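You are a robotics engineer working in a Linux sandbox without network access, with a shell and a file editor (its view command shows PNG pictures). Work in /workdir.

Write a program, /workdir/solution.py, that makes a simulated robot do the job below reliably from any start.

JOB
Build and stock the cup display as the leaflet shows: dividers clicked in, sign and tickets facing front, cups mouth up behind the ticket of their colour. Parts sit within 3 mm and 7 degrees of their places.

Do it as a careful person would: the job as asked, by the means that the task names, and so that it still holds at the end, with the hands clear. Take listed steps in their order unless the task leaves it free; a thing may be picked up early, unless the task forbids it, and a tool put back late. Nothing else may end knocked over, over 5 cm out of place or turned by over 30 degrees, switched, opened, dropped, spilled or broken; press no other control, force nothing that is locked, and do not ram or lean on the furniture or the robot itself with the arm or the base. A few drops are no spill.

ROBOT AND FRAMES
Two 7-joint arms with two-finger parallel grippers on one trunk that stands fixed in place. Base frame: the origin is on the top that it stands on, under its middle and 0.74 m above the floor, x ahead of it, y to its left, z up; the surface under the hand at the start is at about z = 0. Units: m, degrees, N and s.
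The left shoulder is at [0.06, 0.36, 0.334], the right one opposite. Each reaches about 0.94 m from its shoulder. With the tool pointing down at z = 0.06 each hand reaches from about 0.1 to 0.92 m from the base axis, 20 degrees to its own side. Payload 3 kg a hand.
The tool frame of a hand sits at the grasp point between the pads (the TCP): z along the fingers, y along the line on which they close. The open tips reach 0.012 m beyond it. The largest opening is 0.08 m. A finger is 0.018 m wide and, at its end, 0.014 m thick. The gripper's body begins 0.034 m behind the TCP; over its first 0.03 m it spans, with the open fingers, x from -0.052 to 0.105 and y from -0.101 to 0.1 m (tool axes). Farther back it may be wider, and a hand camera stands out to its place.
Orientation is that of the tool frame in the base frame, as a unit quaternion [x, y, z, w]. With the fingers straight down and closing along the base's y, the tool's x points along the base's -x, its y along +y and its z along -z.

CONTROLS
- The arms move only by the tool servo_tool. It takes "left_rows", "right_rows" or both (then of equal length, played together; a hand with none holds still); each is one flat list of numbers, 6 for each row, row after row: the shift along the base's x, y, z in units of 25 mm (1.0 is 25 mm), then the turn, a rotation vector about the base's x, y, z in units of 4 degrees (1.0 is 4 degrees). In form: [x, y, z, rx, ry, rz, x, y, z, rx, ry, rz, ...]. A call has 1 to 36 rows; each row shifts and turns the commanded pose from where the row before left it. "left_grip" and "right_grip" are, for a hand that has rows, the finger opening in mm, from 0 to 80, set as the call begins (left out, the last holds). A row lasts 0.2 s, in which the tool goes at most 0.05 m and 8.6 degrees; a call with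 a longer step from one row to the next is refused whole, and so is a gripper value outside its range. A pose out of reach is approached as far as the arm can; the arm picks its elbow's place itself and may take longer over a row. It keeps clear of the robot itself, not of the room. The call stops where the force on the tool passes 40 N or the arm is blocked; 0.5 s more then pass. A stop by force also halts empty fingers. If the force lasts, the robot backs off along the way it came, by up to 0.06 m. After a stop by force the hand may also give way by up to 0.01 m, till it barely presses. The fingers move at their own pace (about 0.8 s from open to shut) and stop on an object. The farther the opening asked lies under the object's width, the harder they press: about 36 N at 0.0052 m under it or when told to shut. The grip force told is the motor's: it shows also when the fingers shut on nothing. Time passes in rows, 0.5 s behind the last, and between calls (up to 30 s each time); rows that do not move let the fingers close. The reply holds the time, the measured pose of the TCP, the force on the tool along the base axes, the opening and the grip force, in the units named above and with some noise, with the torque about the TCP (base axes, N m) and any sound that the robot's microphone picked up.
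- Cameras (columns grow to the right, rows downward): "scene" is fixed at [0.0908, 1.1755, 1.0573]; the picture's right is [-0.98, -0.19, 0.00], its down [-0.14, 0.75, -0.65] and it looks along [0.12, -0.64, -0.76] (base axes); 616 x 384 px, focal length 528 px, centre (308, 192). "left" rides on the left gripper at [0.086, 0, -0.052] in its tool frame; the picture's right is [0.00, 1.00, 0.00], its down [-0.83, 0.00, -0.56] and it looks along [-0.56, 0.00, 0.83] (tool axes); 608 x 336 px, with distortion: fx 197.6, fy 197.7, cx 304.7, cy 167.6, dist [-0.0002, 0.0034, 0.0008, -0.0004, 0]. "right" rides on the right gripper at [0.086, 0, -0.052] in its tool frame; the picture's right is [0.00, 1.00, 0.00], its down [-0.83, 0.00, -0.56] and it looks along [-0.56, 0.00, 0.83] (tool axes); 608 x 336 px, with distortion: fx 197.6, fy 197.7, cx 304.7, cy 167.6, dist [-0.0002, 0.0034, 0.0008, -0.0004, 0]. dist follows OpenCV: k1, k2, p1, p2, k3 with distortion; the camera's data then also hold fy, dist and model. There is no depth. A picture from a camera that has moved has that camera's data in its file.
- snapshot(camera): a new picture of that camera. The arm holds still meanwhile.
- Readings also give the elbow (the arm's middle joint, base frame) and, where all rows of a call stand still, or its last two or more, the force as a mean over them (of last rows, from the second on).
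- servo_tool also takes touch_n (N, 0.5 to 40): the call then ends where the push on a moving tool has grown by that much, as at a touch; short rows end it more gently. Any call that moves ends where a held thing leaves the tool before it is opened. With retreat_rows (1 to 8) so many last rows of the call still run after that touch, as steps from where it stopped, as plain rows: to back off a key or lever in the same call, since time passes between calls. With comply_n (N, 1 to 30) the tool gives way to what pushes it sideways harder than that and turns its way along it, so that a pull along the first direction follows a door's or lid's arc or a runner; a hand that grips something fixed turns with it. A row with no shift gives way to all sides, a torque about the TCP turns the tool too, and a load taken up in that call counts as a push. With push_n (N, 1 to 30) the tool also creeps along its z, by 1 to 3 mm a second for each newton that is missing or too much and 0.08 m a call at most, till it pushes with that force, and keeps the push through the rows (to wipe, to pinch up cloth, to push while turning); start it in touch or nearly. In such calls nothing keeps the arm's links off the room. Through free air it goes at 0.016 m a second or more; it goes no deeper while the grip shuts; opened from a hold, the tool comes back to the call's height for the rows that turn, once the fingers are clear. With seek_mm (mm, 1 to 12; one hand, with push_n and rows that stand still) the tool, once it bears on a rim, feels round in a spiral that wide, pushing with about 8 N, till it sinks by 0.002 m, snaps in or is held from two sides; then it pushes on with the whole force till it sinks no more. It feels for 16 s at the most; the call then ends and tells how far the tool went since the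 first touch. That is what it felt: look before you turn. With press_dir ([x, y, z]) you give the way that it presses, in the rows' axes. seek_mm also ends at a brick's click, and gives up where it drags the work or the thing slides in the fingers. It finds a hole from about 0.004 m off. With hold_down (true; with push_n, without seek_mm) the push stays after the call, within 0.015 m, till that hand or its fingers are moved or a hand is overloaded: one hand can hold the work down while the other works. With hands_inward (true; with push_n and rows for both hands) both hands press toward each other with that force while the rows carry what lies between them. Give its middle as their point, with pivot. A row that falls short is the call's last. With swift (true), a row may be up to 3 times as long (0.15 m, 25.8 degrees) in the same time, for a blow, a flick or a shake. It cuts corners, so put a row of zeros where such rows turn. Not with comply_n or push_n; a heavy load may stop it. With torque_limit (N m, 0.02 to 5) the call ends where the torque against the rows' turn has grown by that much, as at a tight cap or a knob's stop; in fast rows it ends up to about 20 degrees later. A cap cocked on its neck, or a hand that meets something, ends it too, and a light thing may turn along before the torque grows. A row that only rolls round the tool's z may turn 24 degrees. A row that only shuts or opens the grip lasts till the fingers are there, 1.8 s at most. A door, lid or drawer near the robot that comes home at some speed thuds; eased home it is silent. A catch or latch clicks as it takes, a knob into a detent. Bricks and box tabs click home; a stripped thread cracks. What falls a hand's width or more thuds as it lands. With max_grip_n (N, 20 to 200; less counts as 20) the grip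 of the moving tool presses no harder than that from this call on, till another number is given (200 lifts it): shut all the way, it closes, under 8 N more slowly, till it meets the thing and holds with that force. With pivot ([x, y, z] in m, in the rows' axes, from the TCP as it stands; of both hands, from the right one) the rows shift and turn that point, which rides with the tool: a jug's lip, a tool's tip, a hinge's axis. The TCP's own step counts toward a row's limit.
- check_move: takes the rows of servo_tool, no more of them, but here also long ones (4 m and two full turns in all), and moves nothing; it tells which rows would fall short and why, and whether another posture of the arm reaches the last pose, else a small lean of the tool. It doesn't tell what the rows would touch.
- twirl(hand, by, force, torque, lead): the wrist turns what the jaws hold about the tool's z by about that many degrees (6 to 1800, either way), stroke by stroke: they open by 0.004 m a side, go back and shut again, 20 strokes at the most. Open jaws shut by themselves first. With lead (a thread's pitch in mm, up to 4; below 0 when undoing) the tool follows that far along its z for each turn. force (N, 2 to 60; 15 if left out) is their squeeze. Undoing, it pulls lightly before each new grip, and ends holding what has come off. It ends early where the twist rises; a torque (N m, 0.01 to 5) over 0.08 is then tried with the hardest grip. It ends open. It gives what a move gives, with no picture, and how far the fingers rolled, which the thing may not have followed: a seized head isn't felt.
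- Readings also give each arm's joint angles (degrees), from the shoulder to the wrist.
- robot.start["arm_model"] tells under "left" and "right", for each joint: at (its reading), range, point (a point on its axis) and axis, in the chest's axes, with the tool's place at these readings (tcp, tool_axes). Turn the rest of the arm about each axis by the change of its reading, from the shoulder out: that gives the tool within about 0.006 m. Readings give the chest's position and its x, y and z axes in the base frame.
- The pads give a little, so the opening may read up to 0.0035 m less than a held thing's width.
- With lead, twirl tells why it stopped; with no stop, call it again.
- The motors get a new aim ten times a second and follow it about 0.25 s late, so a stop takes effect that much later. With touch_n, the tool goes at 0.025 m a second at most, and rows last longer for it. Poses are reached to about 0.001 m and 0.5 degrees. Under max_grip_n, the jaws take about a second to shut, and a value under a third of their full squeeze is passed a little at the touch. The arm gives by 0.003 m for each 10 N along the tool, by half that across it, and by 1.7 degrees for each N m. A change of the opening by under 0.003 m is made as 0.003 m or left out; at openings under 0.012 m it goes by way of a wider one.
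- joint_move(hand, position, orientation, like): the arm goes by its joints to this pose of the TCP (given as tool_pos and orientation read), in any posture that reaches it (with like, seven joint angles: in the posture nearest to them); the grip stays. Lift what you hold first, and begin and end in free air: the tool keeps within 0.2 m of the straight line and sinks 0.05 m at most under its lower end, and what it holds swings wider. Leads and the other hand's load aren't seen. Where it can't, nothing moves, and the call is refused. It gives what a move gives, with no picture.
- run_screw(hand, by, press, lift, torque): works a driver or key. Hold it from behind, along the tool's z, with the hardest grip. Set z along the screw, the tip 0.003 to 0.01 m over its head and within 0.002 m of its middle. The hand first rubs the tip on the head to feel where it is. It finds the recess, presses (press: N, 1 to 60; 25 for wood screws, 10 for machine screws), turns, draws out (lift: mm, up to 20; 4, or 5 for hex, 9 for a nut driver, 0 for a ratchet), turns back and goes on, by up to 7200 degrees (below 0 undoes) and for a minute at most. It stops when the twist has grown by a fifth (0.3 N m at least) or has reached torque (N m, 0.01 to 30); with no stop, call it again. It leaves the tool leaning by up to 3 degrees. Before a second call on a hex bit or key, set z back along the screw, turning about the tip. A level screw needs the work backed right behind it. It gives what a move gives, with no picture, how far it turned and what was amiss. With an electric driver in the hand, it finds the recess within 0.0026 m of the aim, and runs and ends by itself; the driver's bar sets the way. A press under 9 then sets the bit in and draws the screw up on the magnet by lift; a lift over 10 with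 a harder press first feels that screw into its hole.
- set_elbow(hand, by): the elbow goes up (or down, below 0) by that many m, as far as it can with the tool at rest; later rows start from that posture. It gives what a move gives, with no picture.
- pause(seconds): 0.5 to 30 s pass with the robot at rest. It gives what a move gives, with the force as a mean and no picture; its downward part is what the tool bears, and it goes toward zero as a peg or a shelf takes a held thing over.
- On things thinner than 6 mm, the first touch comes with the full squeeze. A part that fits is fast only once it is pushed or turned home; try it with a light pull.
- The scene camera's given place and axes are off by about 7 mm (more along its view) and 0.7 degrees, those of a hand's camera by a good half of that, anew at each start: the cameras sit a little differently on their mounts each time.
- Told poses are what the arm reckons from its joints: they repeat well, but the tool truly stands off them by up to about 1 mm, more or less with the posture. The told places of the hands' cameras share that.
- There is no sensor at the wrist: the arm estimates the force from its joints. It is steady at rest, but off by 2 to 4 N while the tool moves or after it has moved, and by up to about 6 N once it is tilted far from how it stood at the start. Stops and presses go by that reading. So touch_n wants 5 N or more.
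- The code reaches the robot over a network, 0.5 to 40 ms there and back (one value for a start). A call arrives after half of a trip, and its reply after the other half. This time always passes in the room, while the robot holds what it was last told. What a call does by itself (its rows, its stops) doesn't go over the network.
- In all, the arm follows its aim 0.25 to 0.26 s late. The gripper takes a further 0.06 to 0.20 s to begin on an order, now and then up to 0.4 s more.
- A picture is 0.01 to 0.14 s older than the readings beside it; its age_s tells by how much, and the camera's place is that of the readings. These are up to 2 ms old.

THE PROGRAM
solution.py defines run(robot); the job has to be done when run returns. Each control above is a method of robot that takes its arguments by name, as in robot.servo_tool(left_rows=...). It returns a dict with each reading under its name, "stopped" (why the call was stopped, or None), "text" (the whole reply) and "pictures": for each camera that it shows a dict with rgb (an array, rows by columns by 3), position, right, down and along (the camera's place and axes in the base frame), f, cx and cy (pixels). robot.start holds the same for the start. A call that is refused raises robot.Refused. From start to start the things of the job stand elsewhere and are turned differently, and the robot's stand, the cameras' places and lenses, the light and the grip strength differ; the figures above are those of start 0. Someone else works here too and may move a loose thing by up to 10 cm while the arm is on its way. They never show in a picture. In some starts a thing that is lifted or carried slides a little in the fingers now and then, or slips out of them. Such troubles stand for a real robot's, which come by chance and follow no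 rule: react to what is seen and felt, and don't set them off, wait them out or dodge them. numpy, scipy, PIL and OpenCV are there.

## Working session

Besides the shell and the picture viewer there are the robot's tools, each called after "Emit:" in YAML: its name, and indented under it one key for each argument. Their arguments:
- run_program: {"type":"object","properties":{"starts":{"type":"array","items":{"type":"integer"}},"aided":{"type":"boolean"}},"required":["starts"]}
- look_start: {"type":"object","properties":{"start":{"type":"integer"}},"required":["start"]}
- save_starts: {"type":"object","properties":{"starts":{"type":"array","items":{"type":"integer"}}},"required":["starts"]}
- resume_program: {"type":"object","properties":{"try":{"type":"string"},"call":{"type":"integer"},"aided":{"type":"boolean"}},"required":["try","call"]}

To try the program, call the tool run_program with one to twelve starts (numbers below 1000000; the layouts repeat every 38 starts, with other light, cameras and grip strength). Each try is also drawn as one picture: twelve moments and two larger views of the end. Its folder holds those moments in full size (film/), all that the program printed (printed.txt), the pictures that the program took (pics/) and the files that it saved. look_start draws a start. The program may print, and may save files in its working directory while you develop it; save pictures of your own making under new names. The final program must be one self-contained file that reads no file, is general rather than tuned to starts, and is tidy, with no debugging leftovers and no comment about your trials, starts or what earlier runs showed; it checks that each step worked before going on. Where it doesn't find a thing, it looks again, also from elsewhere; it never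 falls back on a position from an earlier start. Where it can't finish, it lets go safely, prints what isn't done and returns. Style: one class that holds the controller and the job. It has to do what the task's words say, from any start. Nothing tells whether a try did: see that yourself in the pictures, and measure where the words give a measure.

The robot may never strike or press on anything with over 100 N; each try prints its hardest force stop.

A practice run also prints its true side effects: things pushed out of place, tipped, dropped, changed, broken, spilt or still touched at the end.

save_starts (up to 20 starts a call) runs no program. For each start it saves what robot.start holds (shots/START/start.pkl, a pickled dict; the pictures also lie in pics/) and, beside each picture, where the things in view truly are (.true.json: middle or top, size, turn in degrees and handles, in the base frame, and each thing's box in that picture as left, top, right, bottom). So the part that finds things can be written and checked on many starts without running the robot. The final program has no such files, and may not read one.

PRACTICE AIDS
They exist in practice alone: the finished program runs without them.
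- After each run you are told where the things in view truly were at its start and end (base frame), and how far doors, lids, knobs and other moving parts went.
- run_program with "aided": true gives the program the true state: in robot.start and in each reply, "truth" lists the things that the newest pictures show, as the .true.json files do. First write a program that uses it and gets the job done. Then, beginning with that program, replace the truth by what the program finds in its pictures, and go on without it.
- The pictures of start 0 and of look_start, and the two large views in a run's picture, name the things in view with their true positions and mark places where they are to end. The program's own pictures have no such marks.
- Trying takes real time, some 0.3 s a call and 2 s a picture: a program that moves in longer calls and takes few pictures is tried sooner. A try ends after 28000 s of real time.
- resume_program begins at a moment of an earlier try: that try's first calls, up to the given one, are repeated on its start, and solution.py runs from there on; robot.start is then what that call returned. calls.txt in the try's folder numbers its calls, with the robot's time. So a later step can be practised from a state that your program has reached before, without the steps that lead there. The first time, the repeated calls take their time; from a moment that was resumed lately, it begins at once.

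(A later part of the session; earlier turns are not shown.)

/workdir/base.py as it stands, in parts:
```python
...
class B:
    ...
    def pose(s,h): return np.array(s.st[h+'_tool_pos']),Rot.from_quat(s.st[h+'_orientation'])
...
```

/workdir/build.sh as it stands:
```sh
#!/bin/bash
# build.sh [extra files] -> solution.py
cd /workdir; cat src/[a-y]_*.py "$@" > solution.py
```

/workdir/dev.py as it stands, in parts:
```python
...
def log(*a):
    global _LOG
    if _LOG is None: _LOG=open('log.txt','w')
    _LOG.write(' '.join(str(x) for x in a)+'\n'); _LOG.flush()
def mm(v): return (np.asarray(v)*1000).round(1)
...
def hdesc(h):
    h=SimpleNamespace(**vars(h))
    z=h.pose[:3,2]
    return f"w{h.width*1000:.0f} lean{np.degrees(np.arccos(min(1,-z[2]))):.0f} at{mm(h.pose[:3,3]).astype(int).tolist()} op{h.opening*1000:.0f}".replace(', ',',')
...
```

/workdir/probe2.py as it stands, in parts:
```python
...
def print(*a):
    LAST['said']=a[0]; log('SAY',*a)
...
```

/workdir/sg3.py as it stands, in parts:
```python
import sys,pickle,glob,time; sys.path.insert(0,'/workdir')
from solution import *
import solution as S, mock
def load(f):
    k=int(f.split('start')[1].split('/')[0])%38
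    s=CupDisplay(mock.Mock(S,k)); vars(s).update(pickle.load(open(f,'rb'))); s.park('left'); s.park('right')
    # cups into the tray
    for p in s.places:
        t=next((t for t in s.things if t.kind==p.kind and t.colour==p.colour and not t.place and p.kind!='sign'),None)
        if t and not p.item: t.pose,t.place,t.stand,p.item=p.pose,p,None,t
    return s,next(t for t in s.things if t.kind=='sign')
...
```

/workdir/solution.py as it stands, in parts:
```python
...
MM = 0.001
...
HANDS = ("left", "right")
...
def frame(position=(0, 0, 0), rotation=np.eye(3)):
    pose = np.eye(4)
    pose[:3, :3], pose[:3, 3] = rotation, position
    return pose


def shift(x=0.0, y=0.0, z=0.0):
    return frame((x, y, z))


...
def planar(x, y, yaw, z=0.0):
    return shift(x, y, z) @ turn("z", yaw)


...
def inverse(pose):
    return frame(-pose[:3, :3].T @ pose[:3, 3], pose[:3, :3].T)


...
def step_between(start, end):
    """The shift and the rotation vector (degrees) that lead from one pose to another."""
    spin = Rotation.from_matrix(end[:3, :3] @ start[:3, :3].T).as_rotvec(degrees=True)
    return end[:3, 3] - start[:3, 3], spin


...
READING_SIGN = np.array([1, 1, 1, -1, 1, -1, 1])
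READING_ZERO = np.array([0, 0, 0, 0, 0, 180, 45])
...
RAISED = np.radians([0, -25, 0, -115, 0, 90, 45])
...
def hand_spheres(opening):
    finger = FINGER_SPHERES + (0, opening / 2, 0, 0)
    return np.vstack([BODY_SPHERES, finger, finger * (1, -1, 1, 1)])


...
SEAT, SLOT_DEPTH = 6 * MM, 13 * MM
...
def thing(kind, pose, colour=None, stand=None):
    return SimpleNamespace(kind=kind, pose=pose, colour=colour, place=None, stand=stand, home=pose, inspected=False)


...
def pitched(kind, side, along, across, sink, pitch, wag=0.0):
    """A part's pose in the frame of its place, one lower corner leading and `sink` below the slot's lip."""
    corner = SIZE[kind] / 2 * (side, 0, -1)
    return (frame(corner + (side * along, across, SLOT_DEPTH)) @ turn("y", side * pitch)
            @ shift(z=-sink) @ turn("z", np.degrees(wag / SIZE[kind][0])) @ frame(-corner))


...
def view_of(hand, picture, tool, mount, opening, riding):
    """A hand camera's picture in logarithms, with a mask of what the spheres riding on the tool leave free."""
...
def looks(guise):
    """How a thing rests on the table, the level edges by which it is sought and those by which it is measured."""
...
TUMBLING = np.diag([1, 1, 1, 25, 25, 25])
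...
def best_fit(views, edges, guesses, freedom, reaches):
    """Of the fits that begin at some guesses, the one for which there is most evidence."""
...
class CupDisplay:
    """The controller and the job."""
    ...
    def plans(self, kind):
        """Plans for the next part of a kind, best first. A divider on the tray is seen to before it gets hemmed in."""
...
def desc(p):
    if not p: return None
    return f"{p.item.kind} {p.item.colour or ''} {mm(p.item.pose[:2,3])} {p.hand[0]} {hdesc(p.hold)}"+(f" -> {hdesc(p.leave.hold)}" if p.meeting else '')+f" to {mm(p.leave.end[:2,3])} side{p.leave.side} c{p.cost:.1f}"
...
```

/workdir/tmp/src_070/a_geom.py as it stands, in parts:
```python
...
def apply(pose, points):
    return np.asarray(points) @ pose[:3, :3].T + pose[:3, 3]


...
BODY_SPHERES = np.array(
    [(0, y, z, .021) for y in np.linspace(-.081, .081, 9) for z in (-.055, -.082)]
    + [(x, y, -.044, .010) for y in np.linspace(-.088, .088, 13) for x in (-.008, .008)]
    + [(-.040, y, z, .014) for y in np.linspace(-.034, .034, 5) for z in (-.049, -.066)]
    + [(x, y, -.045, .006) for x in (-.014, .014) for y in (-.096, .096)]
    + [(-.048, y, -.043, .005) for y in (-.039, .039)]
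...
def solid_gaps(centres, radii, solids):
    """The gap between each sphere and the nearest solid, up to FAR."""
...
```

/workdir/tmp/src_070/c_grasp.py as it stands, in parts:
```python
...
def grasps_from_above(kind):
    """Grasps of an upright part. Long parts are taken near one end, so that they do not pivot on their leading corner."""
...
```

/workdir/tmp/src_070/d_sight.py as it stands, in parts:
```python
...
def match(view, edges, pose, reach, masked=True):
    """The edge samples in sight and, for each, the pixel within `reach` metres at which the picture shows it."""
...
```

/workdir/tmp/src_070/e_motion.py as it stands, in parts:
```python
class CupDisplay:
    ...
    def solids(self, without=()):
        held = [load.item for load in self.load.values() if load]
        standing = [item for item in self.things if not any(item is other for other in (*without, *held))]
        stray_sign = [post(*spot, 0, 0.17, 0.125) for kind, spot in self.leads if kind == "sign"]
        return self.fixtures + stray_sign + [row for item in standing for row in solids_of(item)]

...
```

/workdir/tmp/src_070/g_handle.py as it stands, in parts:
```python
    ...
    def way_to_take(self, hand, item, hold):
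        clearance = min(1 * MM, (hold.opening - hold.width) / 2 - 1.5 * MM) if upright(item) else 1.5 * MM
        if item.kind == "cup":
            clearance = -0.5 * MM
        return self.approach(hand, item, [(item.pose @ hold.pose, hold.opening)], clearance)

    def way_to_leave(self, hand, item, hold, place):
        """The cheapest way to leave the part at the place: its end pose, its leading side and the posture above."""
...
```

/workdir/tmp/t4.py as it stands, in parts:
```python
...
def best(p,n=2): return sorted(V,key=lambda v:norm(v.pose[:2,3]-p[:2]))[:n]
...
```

```bash
cd /workdir && echo 209; sed -n '/ticket green/,/cup red/p' runs/071_start209/log.txt | sed 's/  */ /g' | cut -c1-170 | head -14; echo 203; grep -A8 "cup green\|REVIEW" runs/071_start203/log.txt | sed 's/  */ /g' | cut -c1-170 | tail -50; ls runs/071_start203/*.pkl
```

```text
209
[515s 694r] ticket green [206.9 -55.4] l w52 lean0 at[0,0,17] op54 to [203.7 60.1] side-1 c2.5
 seen ticket [-1.1,-0.2,0.0] y0 t0 share 0.62
 ! l [206. -55.3 52.3] e [0. 0. 0.] [0. 0. 0.] F [-1 -2 -2] w 53.4 stopped in row 5 (left hand): the force on the tool changed by as much as was asked; the commanded pose
 feel True [4.4 0.1 0.6] [(0.2, 8)]
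 feel False [-3.5 -1.2 3.9] []
 along False [ 0.6 -1.1 4.1]
 feel False [ 0.5 -0.6 6. ] [(1.3, 0)]
 placed ticket [-0.1,-0.3,0.0] y0 t0 fit [0. 0. 0.] share 0.53 True 
[571s 767r] ticket yellow [ 142.4 -174.9] l w5 lean0 at[0,0,13] op21 to [331.7 130.1] side0 c3.2
 seen ticket [-0.7,-0.0,0.0] y0 t0 share 0.80
 feel True left 3.4 [(0.1, 7)]
 placed ticket [-0.7,0.9,0.0] y0 t0 fit [0. 0. 0.] share 0.84 True 
[614s 800r] ticket yellow [331.7 130.1] r w52 lean0 at[0,0,17] op64 to [203.7 130.1] side1 c1.4
 seen ticket [0.3,-0.7,0.0] y-0 t0 share 0.90
203
[926s 1113r] cup green [ 545.5 -198.1] l w3 lean8 at[-6,25,22] op13 to [267. -40.4] side0 c0.5
 seen cup [-0.1,-0.4,0.0] y0 t0 share 0.70
 feel True left 3.4 [(0.2, 6)]
 placed cup [-0.3,-0.2,0.0] y0 t0 fit [0.7 0.2 0. ] share 0.76 True 
[959s 1160r] cup red [ 551.1 -319.2] r w3 lean8 at[-6,25,22] op13 to [337.1 99.5] side0 c1.0
 seen cup [1.8,0.5,0.0] y0 t0 share 0.89
 feel True left 3.2 [(0.1, 4)]
 placed cup [-1.7,0.0,0.0] y0 t0 fit [-1.3 -0.3 0. ] share 0.96 True 
[995s 1211r] cup yellow [ 443.4 -153.7] l w3 lean8 at[-6,25,22] op13 to [337.1 29.5] side0 c0.7
--
[1033s 1259r] cup green [ 349.8 -152.4] l w3 lean8 at[-6,25,22] op13 to [337. -40.5] side0 c0.4
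 seen cup [-0.3,-0.1,0.0] y0 t0 share 0.66
 feel True left 3.2 [(0.1, 7)]
 placed cup [-1.3,-0.7,0.0] y0 t0 fit [-0.4 -0.1 0. ] share 0.73 True 
REVIEW [] open 0 seen 15
[1082s 1308r] sign [456.1 213.4] r w4 lean0 at[70,0,60] op20 to [383.1 29.5] side1 c1.0
 seen sign [1.6,0.5,0.0] y-0 t2 share 0.95
 feel False [ 4.6 -0.4 0.9] []
 feel False [-3.4 0.1 4.6] []
 along False [-1.3 -0.3 5. ]
 feel True [-0.7 2.1 11.9] [(2.3, 0), (0.6, 4)]
 placed sign [0.5,2.1,0.0] y0 t1 fit [-0.1 2. -0. ] share 0.25 True 
REVIEW [('s', '[0.5,2.1,0.0] y0 t1')] open 0 seen 16
SAY The display is built and stocked.
end 1168.4 1390 placed 17
runs/071_start203/state_186.pkl
runs/071_start203/state_283.pkl
runs/071_start203/state_404.pkl
```

```bash
cd /workdir && python - <<'EOF'
import json,glob,numpy as np
d='runs/070_start209'
T={int(l.split()[0]):float(l.split()[1]) for l in open(d+'/calls.txt')}
for f in sorted(glob.glob(d+'/pics/*.json')):
    j=json.load(open(f)); n=int(f.split('/')[-1][:3])
    if n>250: print(f.split('/')[-1][:-5],T.get(n),np.round(j['position'],2).tolist(),end=' | ')
print(list(j))
EOF
cat mont.py | head -30
```

```text
284_right 441.7 [0.21, -0.14, 0.18] | 312_right 488.8 [0.19, -0.19, 0.19] | 341_left 543.8 [0.22, -0.12, 0.16] | 370_left 599.5 [0.28, -0.1, 0.15] | 398_left 639.8 [0.29, 0.06, 0.16] | 403_left 646.2 [0.18, -0.1, 0.15] | 420_left 673.5 [0.42, 0.13, 0.15] | 427_right 682.8 [0.33, 0.04, 0.15] | 472_left 753.1 [0.13, 0.22, 0.35] | 476_left 756.7 [0.13, 0.04, 0.35] | 480_left 763.1 [0.23, 0.13, 0.35] | 486_right 772.6 [0.33, 0.22, 0.15] | 517_right 818.1 [0.12, 0.13, 0.16] | 523_right 833.9 [0.1, -0.07, 0.15] | 559_right 896.0 [0.12, 0.2, 0.16] | 563_right 903.3 [0.26, -0.13, 0.18] | 581_right 929.7 [0.32, 0.27, 0.19] | 585_right 934.1 [0.36, -0.14, 0.18]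 | 602_right 952.3 [0.32, 0.2, 0.19] | 609_left 959.4 [0.26, -0.04, 0.18] | 625_left 983.8 [0.32, 0.13, 0.19] | 629_left 989.8 [0.36, -0.22, 0.18] | 645_right 1011.3 [0.38, -0.14, 0.35] | 649_right 1018.9 [0.38, -0.32, 0.35] | 653_right 1024.9 [0.47, -0.23, 0.35] | 657_right 1029.8 [0.37, -0.14, 0.35] | 661_right 1041.5 [0.38, -0.32, 0.35] | 665_right 1045.3 [0.48, -0.23, 0.35] | 669_right 1050.7 [0.36, -0.09, 0.19] | 673_right 1056.7 [0.24, -0.2, 0.19] | 677_right 1060.9 [0.27, -0.29, 0.19] | 682_right 1073.5 [0.41, -0.28, 0.18] | 700_right 1091.6 [0.35, 0.11, 0.19] | 706_left 1101.6 [0.36, 0.02, 0.18] | 723_left 1125.8 [0.39, 0.2, 0.19] | 727_left 1129.9 [0.36, -0.1, 0.18] | 743_left 1151.8 [0.39, 0.13, 0.19] | 747_left 1155.4 [0.23, 0.22, 0.35] | 751_left 1159.5 [0.23, 0.04, 0.35] | 755_left 1165.0 [0.33, 0.13, 0.35] | 760_left 1173.7 [0.44, 0.44, 0.27] | 799_left None [0.31, 0.22, 0.35] | 803_left None [0.31, 0.04, 0.35] | 807_left None [0.41, 0.13, 0.35] | 812_right None [0.38, 0.11, 0.27] | 828_left None [0.31, 0.22, 0.35] | 832_left None [0.31, 0.04, 0.35] | 836_left None [0.41, 0.13, 0.35] | 840_left None [0.23, 0.22, 0.35] | 844_left None [0.23, 0.04, 0.35] | 848_left None [0.33, 0.13, 0.35] | ['position', 'right', 'down', 'along', 'f', 'cx', 'cy', 'fy', 'dist', 'model', 'age_s']
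import sys
from PIL import Image, ImageDraw
# mont.py out cols scale rot files...  (file:x0,y0,x1,y1 crops)
out,cols,sc,rot=sys.argv[1],int(sys.argv[2]),float(sys.argv[3]),int(sys.argv[4])
ims=[]
for f in sys.argv[5:]:
    c=None
    if ':' in f: f,c=f.split(':'); c=[int(x) for x in c.split(',')]
    im=Image.open(f).convert('RGB')
    if c: im=im.crop(c)
    if rot: im=im.rotate(rot,expand=True)
    im=im.resize((int(im.width*sc),int(im.height*sc)),Image.BICUBIC)
    ImageDraw.Draw(im).text((3,3),f.split('/')[-1][:-4],fill=(255,255,0))
    ims.append(im)
w=max(i.width for i in ims);h=max(i.height for i in ims)
o=Image.new('RGB',(w*cols,h*((len(ims)+cols-1)//cols)))
for k,i in enumerate(ims): o.paste(i,((k%cols)*w,(k//cols)*h))
o.save(out)
```

```bash
cd /workdir && P=runs/070_start209/pics; python mont.py tmp/m.png 3 1.6 0 $P/398_left.png:170,60,450,300 $P/472_left.png:170,60,450,300 $P/476_left.png:170,60,450,300 $P/517_right.png:170,60,450,300 $P/751_left.png:170,60,450,300 $P/844_left.png:170,60,450,300
```

```text
(no output)
```

View /workdir/tmp/m.png

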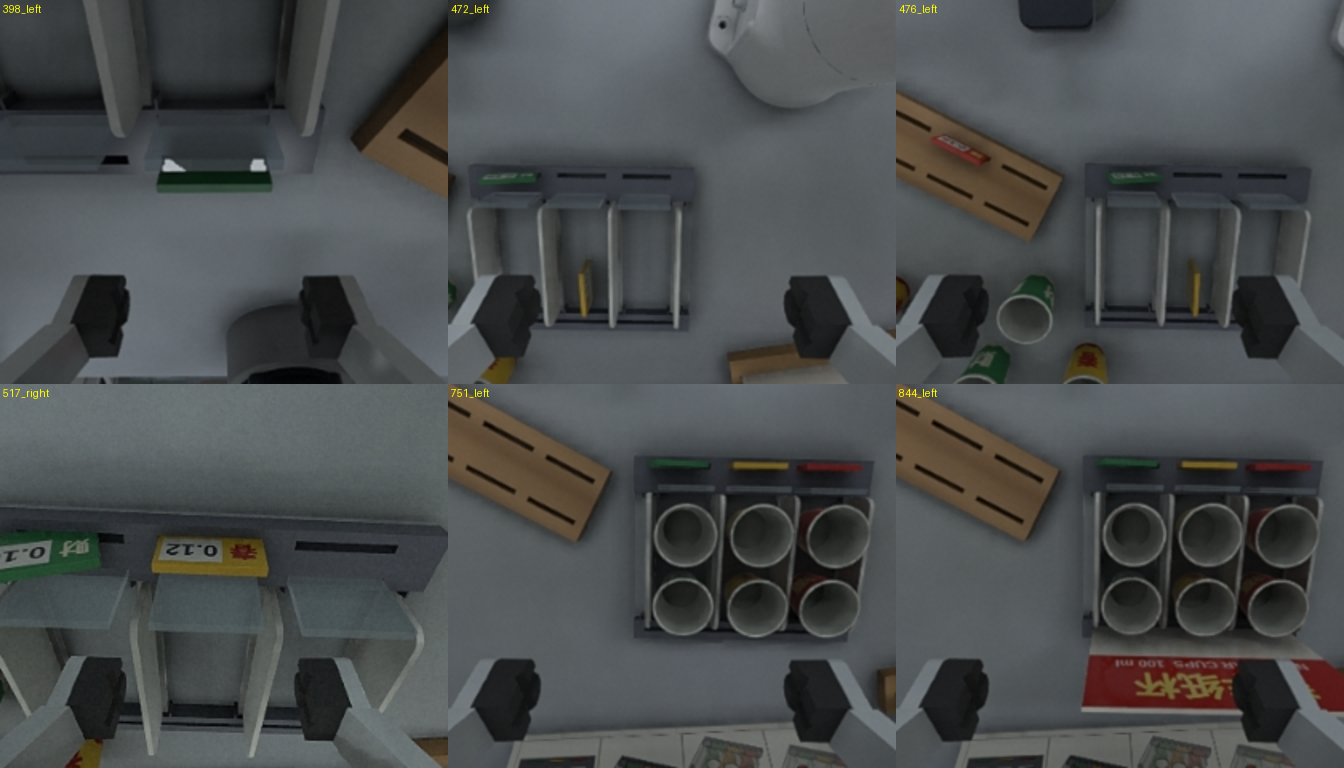

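```bash
cd /workdir && ./build.sh dev.py && cat > tk.py <<'EOF'
import json,glob,pickle,sys
from solution import *
from PIL import Image
def camj(j): return frame(j['position'],np.array([j['right'],j['down'],j['along']]).T)
def load(d,ref):
    "views of run d, with the mounts found in the logged run ref of the same start"
    M=json.load(open(ref+'/meta.json')); F=[f for f in sorted(glob.glob(ref+'/pics/*.json'),key=lambda f:int(f.split('/')[-1].split('_')[0])) if 'true' not in f and '/000' not in f]
    told={};mounts={}
    for m,f in zip(M,F):
        assert m['h'] in f
        told[m['h']]=inverse(np.array(m['tool']))@camj(json.load(open(f))); mounts[m['h']]=inverse(np.array(m['tool']))@np.array(m['pose'])
    def view(name,opening=.08):
        h=name.split('_')[1]; j=json.load(open(f'{d}/pics/{name}.json')); j['rgb']=np.array(Image.open(f'{d}/pics/{name}.png').convert('RGB'))
        return view_of(h,j,camj(j)@inverse(told[h]),mounts[h],opening,hand_spheres(opening))
    return view,M
if __name__=='__main__':
    view,M=load('runs/070_start209','runs/071_start209')
    P=planar(.2037,.0601,90,.024); E=looks('green ticket').edges
    for names,op in ((['398_left'],.055),(['472_left','476_left','480_left'],.08),(['517_right'],.055),(['747_left','751_left','755_left'],.08)):
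        V=[view(n,op) for n in names]
        for side,pitch,al in ((1,0,0),(1,8,-3),(-1,8,-3),(1,14,-8),(-1,14,-8)):
            g=P@pitched('ticket',side,al*MM,0,SLOT_DEPTH,pitch)
            for fr,nm in ((np.eye(6)[:,(0,1,4)]*(1,1,30),'3'),(TUMBLING,'6')):
                f=best_fit(V,E,[g],fr,(5,3,2,1.5)); o,a=step_between(P,f.pose)
                print(names[0],side,pitch,nm,mm(o),a.round(0),'%.2f %.0f'%(f.share,f.evidence),end='   ')
            print()
EOF
python - <<'EOF'
import re
s=open('/workdir/tk.py').read().replace("from solution import *","from solution import *\nimport builtins; print=builtins.print")
open('/workdir/tk.py','w').write(s)
EOF
python tk.py; sed -n '364,400p' runs/070_start209/calls.txt | tr '\n' ';'
```

```text
398_left 1 0 3 [ 0.8 -1.8 -0. ] [ 0. -0.  0.] 0.54 13   398_left 1 0 6 [-1.8 -2.3 -3.3] [ 0. -0.  0.] 0.68 17   
398_left 1 8 3 [ 3.6 -0.7  3.5] [-0.  0.  0.] 0.48 12   398_left 1 8 6 [-0.5 -3.6 -1.5] [-6.  0.  5.] 0.65 16   
398_left -1 8 3 [ 3.4 -0.5  3.3] [ 1. -0.  0.] 0.48 12   398_left -1 8 6 [-0.2 -0.8 -1.1] [ 7.  0. -5.] 0.63 16   
398_left 1 14 3 [ 4.  -6.1  6.2] [-7.  0.  0.] 0.27 7   398_left 1 14 6 [ 0.7 -4.1  0.2] [-9.  1.  8.] 0.66 15   
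398_left -1 14 3 [5.3 4.2 5.8] [ 1. -0.  0.] 0.35 9   398_left -1 14 6 [3.  4.8 3.9] [10.  3. -7.] 0.41 10   
472_left 1 0 3 [ 0.2 -0.5  0. ] [-4.  0.  0.] 0.52 9   472_left 1 0 6 [-1.4  2.9  6.1] [-3. -1.  1.] 0.82 13   
472_left 1 8 3 [-1.1  1.6  3. ] [-12.   0.   0.] 0.87 17   472_left 1 8 6 [-1.5  2.3  7.7] [-11.  -1.   0.] 0.87 16   
472_left -1 8 3 [-1.7  2.8  3.8] [-1.  0.  0.] 0.83 15   472_left -1 8 6 [-2.9  4.2  7.7] [1. 3. 1.] 0.82 16   
472_left 1 14 3 [-1.7  1.   4.7] [-15.   0.   0.] 0.90 17   472_left 1 14 6 [-1.2 -5.6 10.2] [-12.  -3.  -0.] 0.63 11   
472_left -1 14 3 [-2.1  4.1  6. ] [ 3. -0.  0.] 0.80 15   472_left -1 14 6 [-3.2  6.   9.4] [4. 3. 2.] 0.80 15   
517_right 1 0 3 [-0.8 -1.9  0.1] [-16.   0.   0.] 0.46 10   517_right 1 0 6 [-1.1 -0.9  0.9] [-6. -1.  7.] 0.50 11   
517_right 1 8 3 [-3.1 -2.5  3.7] [-17.   0.   0.] 0.49 11   517_right 1 8 6 [-2.  -4.8  3.5] [-10.  -1.   5.] 0.60 14   
517_right -1 8 3 [-0.2  2.3  3.6] [ 8. -0.  0.] 0.05 1   517_right -1 8 6 [-2.2  2.3  2.5] [ 0. -2. 12.] 0.53 12   
517_right 1 14 3 [-4.1 -6.5  6.3] [-18.   0.   0.] 0.94 22   517_right 1 14 6 [-3.3 -7.2  5.3] [-18.   0.  -1.] 0.94 22   
517_right -1 14 3 [1.1 5.8 6.1] [12. -0.  0.] 0.09 2   517_right -1 14 6 [2.  8.7 4.7] [13.  0.  4.] 0.11 2   
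747_left 1 0 3 [-3.1 -4.7  0.1] [-3.  0.  0.] 0.73 14   747_left 1 0 6 [-1.9 -3.9  2.8] [-3. -3. -3.] 0.78 15   
747_left 1 8 3 [-2.9 -7.4  4.4] [-18.   0.   0.] 0.89 18   747_left 1 8 6 [-2.2 -6.1  4.7] [-12.  -2.  -2.] 0.87 18   
747_left -1 8 3 [-2.9 -2.1  3. ] [ 5. -0.  0.] 0.64 13   747_left -1 8 6 [-2.  -1.7  4.1] [ 6. -2. -3.] 0.67 13   
747_left 1 14 3 [-2.5 -6.6  6.2] [-17.   0.   0.] 0.91 18   747_left 1 14 6 [-2.2 -6.4  4.9] [-15.  -2.  -2.] 0.86 17   
747_left -1 14 3 [-2.7  5.9  6. ] [12. -0.  0.] 0.50 9   747_left -1 14 6 [-1.5  3.4  4.9] [15. -3. -4.] 0.61 13   
364 586.9 s servo_tool;365 588.5 s servo_tool;366 589.4 s servo_tool;367 592.9 s joint_move;368 593.9 s joint_move;369 596.0 s servo_tool;370 599.5 s servo_tool;371 600.4 s servo_tool;372 601.1 s servo_tool;373 602.0 s servo_tool;374 603.3 s servo_tool;375 604.4 s servo_tool;376 605.1 s servo_tool;377 605.1 s snapshot;378 609.3 s joint_move;379 610.6 s servo_tool;380 612.2 s joint_move;381 613.7 s joint_move;382 614.4 s servo_tool;383 614.4 s snapshot;384 615.9 s servo_tool;385 618.8 s servo_tool;386 620.0 s servo_tool;387 620.7 s servo_tool;388 622.2 s servo_tool;389 623.1 s servo_tool;390 625.6 s joint_move;391 626.5 s joint_move;392 628.5 s servo_tool;393 632.8 s servo_tool;394 634.3 s servo_tool;395 635.8 s servo_tool;396 636.7 s servo_tool;397 637.6 s servo_tool;398 639.8 s servo_tool;399 642.1 s servo_tool;400 643.3 s servo_tool;
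```

```bash
cd /workdir && grep -l "jams\|did not meet\|did not find" runs/0[5-7]*/log.txt | tr '\n' ' '; for f in $(grep -l "ticket jams\|stop jams\|did not meet" runs/0[5-6]*/log.txt | tail -8); do echo "== $f"; grep -m1 -B8 "SAY.*\(ticket jams\|stop jams\|did not meet\)" $f | sed 's/  */ /g' | cut -c1-130 | grep -v "placed"; done; python - <<'EOF'
import re,glob,numpy as np,collections
# statistics of the first touch, the entry and the slide for each kind of hold
S=collections.defaultdict(list)
for f in glob.glob('/workdir/runs/0[5-7]*/log.txt'):
    L=open(f).read().split('\n')
    for i,l in enumerate(L):
        m=re.match(r'\[\d+s \d+r\] (\w+).* w(\d+) lean(\d+).*side(-?1)',l)
        if not m: continue
        rows=[]
        for k in L[i+1:i+22]:
            if k.startswith('['): break
            q=re.match(r'\s+(feel|along) (True|False) \[([^\]]*)\]',k)
            if q: rows.append((q[1],q[2]=='True',[float(x) for x in q[3].split()]))
        a=[j for j,r in enumerate(rows) if r[0]=='along']
        if a and a[0]>=2: S[(m[1],m[2])].append((rows[0][1],rows[0][2][2],rows[a[0]-1][1],rows[a[0]-1][2][2],rows[a[-1]][2][0],a[0]-1,len(a)))
for k,v in S.items():
    v=np.array(v,float); t=v[:,0]>0
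    print(k,len(v),'first touch %.0f%%'%(100*t.mean()),'sink|T',np.percentile(v[t,1],[5,50,95]).round(1) if t.any() else '','sink|F',np.percentile(v[~t,1],[5,50,95]).round(1) if (~t).any() else '','entry touched',int(v[:,2].sum()),np.sort(v[v[:,2]>0,3]).round(1)[:12],'along',np.percentile(v[:,4],[0,5,50,95,100]).round(1),'probes>1',int((v[:,5]>1).sum()))
EOF
```

```text
runs/051_start0/log.txt runs/051_start1/log.txt runs/051_start32/log.txt runs/053_start32/log.txt runs/053_start7/log.txt runs/054_start3/log.txt runs/062_start124/log.txt runs/064_start133/log.txt runs/064_start137/log.txt runs/071_start203/log.txt runs/071_start205/log.txt == runs/051_start32/log.txt
 RECOVER 338s Setback: a divider slipped out of the left hand. [('l', array([264.9, 419.6, 120.8]), np.float64(14.5))]
 truth divider None [249. 415. 23.] (-91.0, 0) off 112.6 now 0.7
 missing []
[353s 562r] divider [249.7 414.9] l w4 lean36 at[15,0,14] op20 to [302.1 265.2] side1 c3.0
 seen divider [-4.2,-0.1,0.0] y0 t0 share 0.51
 feel False [ 5.2 -0.2 3. ] []
 feel False [-2.5 0.2 4.5] []
 along True [4.7 0.1 5. ]
SAY Setback: the divider did not meet the end of its slot.
== runs/053_start32/log.txt
 missing []
[379s 499r] divider [252.2 405.5] l w4 lean36 at[25,0,21] op20 to [302.1 125. ] side1 c3.2
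 seen divider [-0.3,0.9,0.0] y0 t0 share 0.56
 feel True [ 8.8 0. -4.8] [(0.4, 4)]
 feel True [-3.8 -0.6 -2.9] [(0.4, 4)]
 feel False [-8.4 0.7 2.7] []
 along True [10.4 0.7 1.6]
 SLID -4.8
SAY Setback: the divider did not meet the end of its slot.
== runs/053_start7/log.txt
SURVEY tray [302.2 29.9] 0.01 missing [] maxerr 1.5 unmatched 0 fixtures 77 lying 0 88s 162r
[88s 162r] divider [221.7 194.7] r w4 lean0 at[25,0,14] op20 to [302.2 -75.1] side1 c1.2
 seen divider [-8.1,0.0,0.0] y-0 t0 share 0.53
 feel False [ 8.4 -0.1 3.4] []
 feel False [-3.1 -0.1 4.6] []
 along True [9.2 0.1 5.2]
SAY Setback: the divider did not meet the end of its slot.
== runs/062_start124/log.txt
SURVEY tray [302.4 430.2] 0.12 missing [] maxerr 2.1 unmatched 0 fixtures 233 lying 0 86s 300r
[86s 323r] divider [298.6 594. ] l w4 lean24 at[25,0,14] op20 to [302.6 325.2] side1 c2.8
 seen divider [-1.9,-0.9,0.0] y0 t0 share 0.68
 feel True [ 8.6 -0.1 -14.9] [(1.4, 2), (0.1, 4)]
 feel False [-1.8 0. 2.1] []
 along True [12.2 0.4 0.3]
 SLID -14.9
SAY Setback: the divider did not meet the end of its slot.
== runs/064_start137/log.txt
 feel False [ 1. -1.5 6.4] []
[540s 918r] ticket yellow [170.2 -2.6] r w52 lean25 at[0,0,17] op54 to [204.1 330. ] side1 c2.6
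 seen ticket [0.4,1.1,0.0] y0 t0 share 0.55
 feel False [ 5.2 -0.4 2.2] []
 feel False [-2.4 -0.7 3.4] []
 along False [ 0.1 -1.1 5.3]
 feel True [1.2 0.7 2. ] [(0.1, 6)]
SAY Setback: the ticket jams in its slot.
('divider', '4') 263 first touch 89% sink|T [-2.8  1.   1.7] sink|F [1.  1.4 3. ] entry touched 1 [2.1] along [-6.9 -1.1  0.5  2.9 12.2] probes>1 6
('stop', '5') 67 first touch 90% sink|T [0.4 1.  1.4] sink|F [0.3 0.8 1.2] entry touched 0 [] along [-0.6 -0.4  0.5  1.7  2.2] probes>1 0
('stop', '52') 38 first touch 63% sink|T [-3.1  1.   1.5] sink|F [0.7 1.2 1.7] entry touched 0 [] along [-0.2  0.2  0.6  1.   1.2] probes>1 2
('ticket', '52') 106 first touch 75% sink|T [-1.6  1.2  1.9] sink|F [0.8 1.5 2.2] entry touched 1 [2.4] along [-1.1  0.1  0.6  1.4  5.9] probes>1 18
('sign', '4') 47 first touch 60% sink|T [0.5 1.  1.4] sink|F [0.9 1.3 3. ] entry touched 0 [] along [-1.3 -0.4  2.4  6.2  7. ] probes>1 3
```

```bash
cd /workdir && python - <<'EOF'
import re,glob,numpy as np,collections
R=[]
for f in sorted(glob.glob('/workdir/runs/0[5-7]*/log.txt')):
    L=open(f).read().split('\n')
    for i,l in enumerate(L):
        m=re.match(r'\[\d+s \d+r\] (ticket|stop) (\w*) *\[ *([\d.-]+) +([\d.-]+) *\] (\w) w52 lean(\d+) at\[(.*?)\] op(\d+) to \[ *([\d.]+) +([\d.-]+) *\] side(-?1)',l)
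        if not m: continue
        rows=[];seen=None;say=''
        for k in L[i+1:i+22]:
            if k.startswith('['): break
            q=re.match(r'\s+(feel|along) (True|False) \[([^\]]*)\]',k)
            if q: rows.append((q[1],q[2]=='True',[float(x) for x in q[3].split()]))
            q=re.match(r'\s+seen \w+ \[([^\]]*)\]',k)
            if q: seen=[float(x) for x in q[1].split(',')]
            if k.startswith('SAY'): say=k[13:40]
        a=[j for j,r in enumerate(rows) if r[0]=='along']
        if a and a[0]>=2 and seen: R.append((m[1],m[5],int(m[6]),int(m[8]),seen[1],float(m[9]),a[0]-1,rows[a[0]-1][2][1],rows[-1][2][2],say,f.split('/')[-2],m[2],float(m[3])>280))
for kind in('ticket','stop'):
  for h in 'lr':
    for lane in (False,True):
      for lo,hi in((0,0),(10,40)):
        v=[r for r in R if r[0]==kind and r[1]==h and lo<=r[2]<=hi and r[-1]==lane]
        if v: print(kind,h,'lane' if lane else 'rack',(lo,hi),len(v),'seen y %.2f+-%.2f'%(np.mean([r[4] for r in v]),np.std([r[4] for r in v])),'probes',collections.Counter(r[6] for r in v).most_common(),'across %.2f'%np.mean([r[7] for r in v]))
for r in R:
    if r[6]>1 or r[9]: print(r[:-1])
EOF
```

```text
ticket l rack (0, 0) 19 seen y -0.02+-0.83 probes [(1, 15), (3, 2), (2, 2)] across 0.03
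ticket l rack (10, 40) 25 seen y 0.42+-0.79 probes [(1, 23), (3, 2)] across -0.36
ticket l lane (10, 40) 1 seen y -1.60+-0.00 probes [(2, 1)] across 1.50
ticket r rack (0, 0) 14 seen y 0.04+-0.65 probes [(1, 12), (3, 2)] across -0.24
ticket r rack (10, 40) 37 seen y 0.56+-0.59 probes [(1, 31), (3, 5), (2, 1)] across -0.32
ticket r lane (0, 0) 6 seen y -0.78+-1.17 probes [(1, 4), (2, 1), (3, 1)] across 0.53
ticket r lane (10, 40) 3 seen y 0.67+-1.23 probes [(1, 2), (2, 1)] across 0.13
stop l rack (10, 40) 12 seen y -0.04+-0.51 probes [(1, 12)] across 0.17
stop r rack (0, 0) 2 seen y -0.85+-0.05 probes [(2, 1), (1, 1)] across 0.60
stop r rack (10, 40) 24 seen y -0.56+-0.51 probes [(1, 23), (2, 1)] across 0.15
('ticket', 'l', 0, 54, 1.3, 204.0, 3, -1.3, 6.8, '', '050_start113', 'green')
('ticket', 'r', 25, 54, 1.8, 204.4, 3, -1.9, 6.3, '', '050_start115', 'yellow')
('ticket', 'r', 0, 64, -3.0, 204.3, 2, 2.0, 7.0, '', '050_start119', 'yellow')
('ticket', 'l', 0, 54, -1.3, 203.8, 2, 0.9, 7.2, '', '062_start121', 'green')
('ticket', 'l', 10, 64, -1.6, 204.5, 2, 1.5, 6.6, '', '062_start122', 'yellow')
('ticket', 'r', 25, 54, 1.8, 204.5, 1, -1.3, 2.0, 'the ticket jams in its slot', '062_start124', 'green')
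('ticket', 'l', 35, 54, 1.6, 204.4, 3, -1.4, 6.1, '', '062_start124', 'yellow')
('ticket', 'l', 35, 64, 2.8, 204.2, 3, -2.0, 5.9, '', '062_start124', 'red')
('stop', 'r', 0, 64, -0.9, 225.8, 2, 1.4, 7.3, '', '062_start125', '')
('ticket', 'l', 0, 54, 0.5, 203.8, 3, -0.9, 6.9, '', '062_start128', 'green')
('ticket', 'r', 0, 64, 0.8, 203.8, 3, -1.3, 5.9, '', '062_start128', 'yellow')
('ticket', 'r', 0, 64, 0.8, 203.8, 3, -1.4, 6.6, '', '062_start128', 'red')
('stop', 'r', 25, 54, -1.5, 225.9, 2, 1.4, 7.2, '', '062_start129', '')
('ticket', 'r', 25, 54, 0.5, 203.9, 3, -0.9, 7.4, '', '062_start129', 'green')
('ticket', 'r', 10, 54, 0.4, 204.0, 3, -0.7, 8.0, '', '064_start132', 'green')
('ticket', 'r', 0, 54, 0.8, 204.1, 3, -1.3, 6.4, '', '064_start137', 'green')
('ticket', 'r', 25, 54, 1.1, 204.1, 1, -0.7, 2.0, 'the ticket jams in its slot', '064_start137', 'yellow')
('ticket', 'r', 20, 54, 0.8, 204.1, 1, -0.2, 1.3, 'the ticket jams in its slot', '064_start137', 'yellow')
('ticket', 'r', 30, 54, -0.9, 204.1, 2, 1.6, 6.5, '', '064_start137', 'yellow')
('ticket', 'r', 25, 54, 1.1, 203.6, 3, -1.6, 7.0, '', '064_start139', 'green')
('ticket', 'l', 0, 54, -1.1, 204.3, 2, 1.9, 7.1, '', '064_start141', 'green')
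('ticket', 'r', 10, 54, 0.1, 204.2, 2, 1.4, 7.3, '', '064_start146', 'green')
('ticket', 'r', 25, 54, 1.9, 203.8, 3, -2.0, 6.5, '', '064_start153', 'yellow')
('ticket', 'r', 25, 54, 1.1, 203.3, 1, 0.2, 1.5, 'there is nowhere to leave t', '071_start205', 'green')
```

```bash
cd /workdir && cat > tk2.py <<'EOF'
import pickle,sys,time,builtins
from solution import *
print=builtins.print
def state(f):
    S=pickle.load(open(f,'rb')); R=SimpleNamespace(start=S['now'],Refused=KeyError); s=CupDisplay(R)
    for k,v in S.items(): setattr(s,k,v)
    return s
def parked(s):
    for h in HANDS:
        s.now[f'{h}_joint angles']=((np.degrees(RAISED)-READING_ZERO)*READING_SIGN).tolist(); s.now[h+'_width']=.08; s.load[h]=None
def built(s,kinds):
    s.things=[t for t in s.things if t.kind not in kinds]
    for p in s.places:
        if p.kind in kinds: p.item=thing(p.kind,p.pose,p.colour); p.item.place=p; s.things.append(p.item)
if __name__=='__main__':
    s=state('runs/071_start203/state_404.pkl'); parked(s); built(s,('divider','stop','ticket','cup'))
    p=[p for p in s.places if p.kind=='cup' and p.colour=='green'][0]; it=p.item; p.item=it.place=None
    for d in((0,2.5),(0,-2.5),(2.5,0),(-2.5,0),(2,2),(0,4)):
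        it.pose=shift(d[0]*MM,d[1]*MM)@p.pose; t=time.time(); print('cup',d,desc(next(filter(None,s.plans('cup')),None)),round(time.time()-t,1))
    for f in('runs/071_start203/state_404.pkl','runs/071_start205/state_489.pkl'):
        s=state(f); parked(s); built(s,('divider','stop','ticket'))
        for p in [p for p in s.places if p.kind=='ticket']:
            it=p.item; p.item=it.place=None
            for side,al,pitch in((1,0,14),(-1,0,14),(1,-10,18),(-1,-10,18)):
                it.pose=p.pose@pitched('ticket',side,al*MM,0,SLOT_DEPTH,pitch); t=time.time(); print(p.colour,side,al,desc(next(filter(None,s.plans('ticket')),None)),round(time.time()-t,1))
            it.pose=p.pose; p.item=it; it.place=p
EOF
timeout 500 python tk2.py 2>&1 | sed 's/  */ /g' | cut -c1-140; python - <<'EOF'
import json,glob,numpy as np
d='/workdir/runs/070_start203'
F=sorted(glob.glob(d+'/pics/*.json'))
print(' '.join(f.split('/')[-1][:-5].replace('_left','l').replace('_right','r')+str(np.round(np.array(json.load(open(f))['position'])*100).astype(int).tolist()).replace(' ','') for f in F[-62:]))
EOF
```

```text
cup (0, 2.5) None 3.2
cup (0, -2.5) None 3.2
cup (2.5, 0) None 3.0
cup (-2.5, 0) None 2.8
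cup (2, 2) None 2.8
cup (0, 4) None 2.5
red 1 0 ticket red [204.1 101.7] r w52 lean0 at[0,0,17] op64 to [204.1 99.7] side1 c1.6 0.1
red -1 0 None 17.9
red 1 -10 ticket red [204.1 92.5] r w52 lean0 at[0,0,17] op54 to [204.1 99.7] side1 c1.7 0.2
red -1 -10 ticket red [204.1 106.9] r w52 lean0 at[0,0,17] op54 to [204.1 99.7] side1 c2.1 0.5
yellow 1 0 None 19.4
yellow -1 0 None 19.4
yellow 1 -10 ticket yellow [204.1 22.5] r w52 lean0 at[0,0,20] op54 to [204.1 29.7] side-1 c2.8 1.0
yellow -1 -10 ticket yellow [204.1 36.9] l w52 lean0 at[0,0,20] op54 to [204.1 29.7] side-1 c3.2 1.3
green 1 0 None 22.7
green -1 0 ticket green [204. -42.3] l w52 lean0 at[0,0,17] op64 to [204. -40.3] side-1 c1.7 0.2
green 1 -10 ticket green [204. -47.5] l w52 lean0 at[0,0,17] op54 to [204. -40.3] side-1 c2.4 1.5
green -1 -10 ticket green [204. -33.1] l w52 lean0 at[0,0,17] op54 to [204. -40.3] side-1 c1.9 0.3
red 1 0 ticket red [203.2 501.8] l w52 lean0 at[0,-4,17] op64 to [203.2 499.8] side1 c5.4 3.7
red -1 0 None 25.6
red 1 -10 ticket red [203.2 492.7] l w52 lean35 at[0,0,17] op54 to [203.2 499.8] side1 c5.3 3.7
red -1 -10 ticket red [203.2 507. ] l w52 lean10 at[0,4,20] op54 to [301. 679.9] side0 c8.3 21.4
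yellow 1 0 None 15.9
yellow -1 0 None 15.0
yellow 1 -10 ticket yellow [203.2 422.7] l w52 lean0 at[0,-4,20] op54 to [451.3 350. ] side0 c10.6 17.1
yellow -1 -10 None 17.5
green 1 0 None 10.3
green -1 0 ticket green [203.3 357.9] r w52 lean35 at[0,0,17] op64 to [203.3 359.8] side-1 c3.5 1.6
green 1 -10 None 10.4
green -1 -10 ticket green [203.3 367. ] r w52 lean25 at[0,0,17] op54 to [203.3 359.8] side-1 c3.1 1.6
090l[30,-7,28] 095l[30,13,28] 100l[20,3,28] 107r[38,34,14] 151r[34,34,16] 191r[29,24,16] 233r[11,22,16] 275l[24,-9,18] 305l[24,-15,16] 335l[25,-22,16] 363l[28,-16,15] 402l[29,-4,16] 407l[31,-29,13] 432l[30,3,13] 436l[15,-25,18] 458l[15,10,19] 463l[26,-23,18] 479l[32,17,19] 484l[33,-33,18] 500l[32,10,19] 504l[26,-14,18] 522l[32,3,19] 527r[46,-31,18] 545r[39,18,19] 552l[35,-14,18] 571l[39,10,19] 575l[45,-19,18] 592l[39,3,19] 596l[23,12,35] 601r[23,-6,35] 606l[33,3,35] 612l[26,5,35] 618r[26,-13,35] 622r[36,-4,35] 629l[26,5,35] 634r[26,-13,35] 638r[36,-4,35] 645l[26,5,35] 650r[26,-13,35] 654r[36,-4,35] 662l[26,5,35] 667r[26,-13,35] 671r[36,-4,35] 678l[26,5,35] 683r[26,-13,35] 687r[36,-4,35] 694l[26,5,35] 700r[26,-13,35] 704r[36,-4,35] 711l[26,5,35] 716r[26,-13,35] 720r[36,-4,35] 727l[23,12,35] 732r[23,-6,35] 737l[33,3,35] 745r[45,20,27] 776l[31,12,35] 781r[31,-6,35] 786l[41,3,35] 790l[23,12,35] 795r[23,-6,35] 800l[33,3,35]
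```

```bash
cd /workdir && cat > tk3.py <<'EOF'
from tk2 import *
s=state('runs/071_start203/state_404.pkl'); parked(s); built(s,('divider','stop','ticket','cup'))
for p in [p for p in s.places if p.kind=='cup']:
    it=p.item; p.item=it.place=None; s.known={}; it.pose=shift(0,.002)@p.pose
    H=grasps_from_above('cup'); tk=[(h,g) for g in H for h in HANDS if s.way_to_take(h,it,g)]
    sol=np.array(s.solids(without=[it])); best=[]
    for g in H:
        sp=hand_spheres(g.opening); G=solid_gaps(apply(it.pose@g.pose,sp[:,:3]),sp[:,3],sol); best.append((G.min(),int(G.argmin()),hdesc(g)))
    best.sort(reverse=True)
    print(p.colour,mm(p.pose[:2,3]),'takes',len(tk),'leaves',sum(bool(s.way_to_leave(h,it,g,p)) for h,g in tk[:20]),[(mm(a),b,c) for a,b,c in best[:2]],len(BODY_SPHERES))
    it.pose=p.pose; p.item=it; it.place=p
EOF
python tk3.py | sed 's/np.float64//g' | cut -c1-220
```

```text
red [267.1  99.6] takes 50 leaves 0 [((1.7), 82, 'w3 lean31 at[-19,-19,29] op13'), ((1.7), 68, 'w3 lean31 at[19,-19,29] op13')] 65
yellow [267.1  29.6] takes 40 leaves 0 [((1.7), 82, 'w3 lean31 at[-19,-19,29] op13'), ((1.7), 66, 'w3 lean31 at[-19,-19,29] op13')] 65
green [267.  -40.4] takes 46 leaves 0 [((1.7), 82, 'w3 lean31 at[-19,-19,29] op13'), ((1.7), 66, 'w3 lean31 at[-19,-19,29] op13')] 65
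red [337.1  99.5] takes 58 leaves 14 [((18.1), 69, 'w3 lean17 at[26,-7,29] op13'), ((12.9), 50, 'w3 lean17 at[25,-6,22] op13')] 65
yellow [337.1  29.5] takes 97 leaves 20 [((18.1), 69, 'w3 lean17 at[26,-7,29] op13'), ((16.0), 82, 'w3 lean8 at[26,-7,29] op13')] 65
green [337.  -40.5] takes 126 leaves 20 [((18.1), 70, 'w3 lean31 at[26,-7,29] op13'), ((18.1), 89, 'w3 lean31 at[26,-7,29] op13')] 65
```

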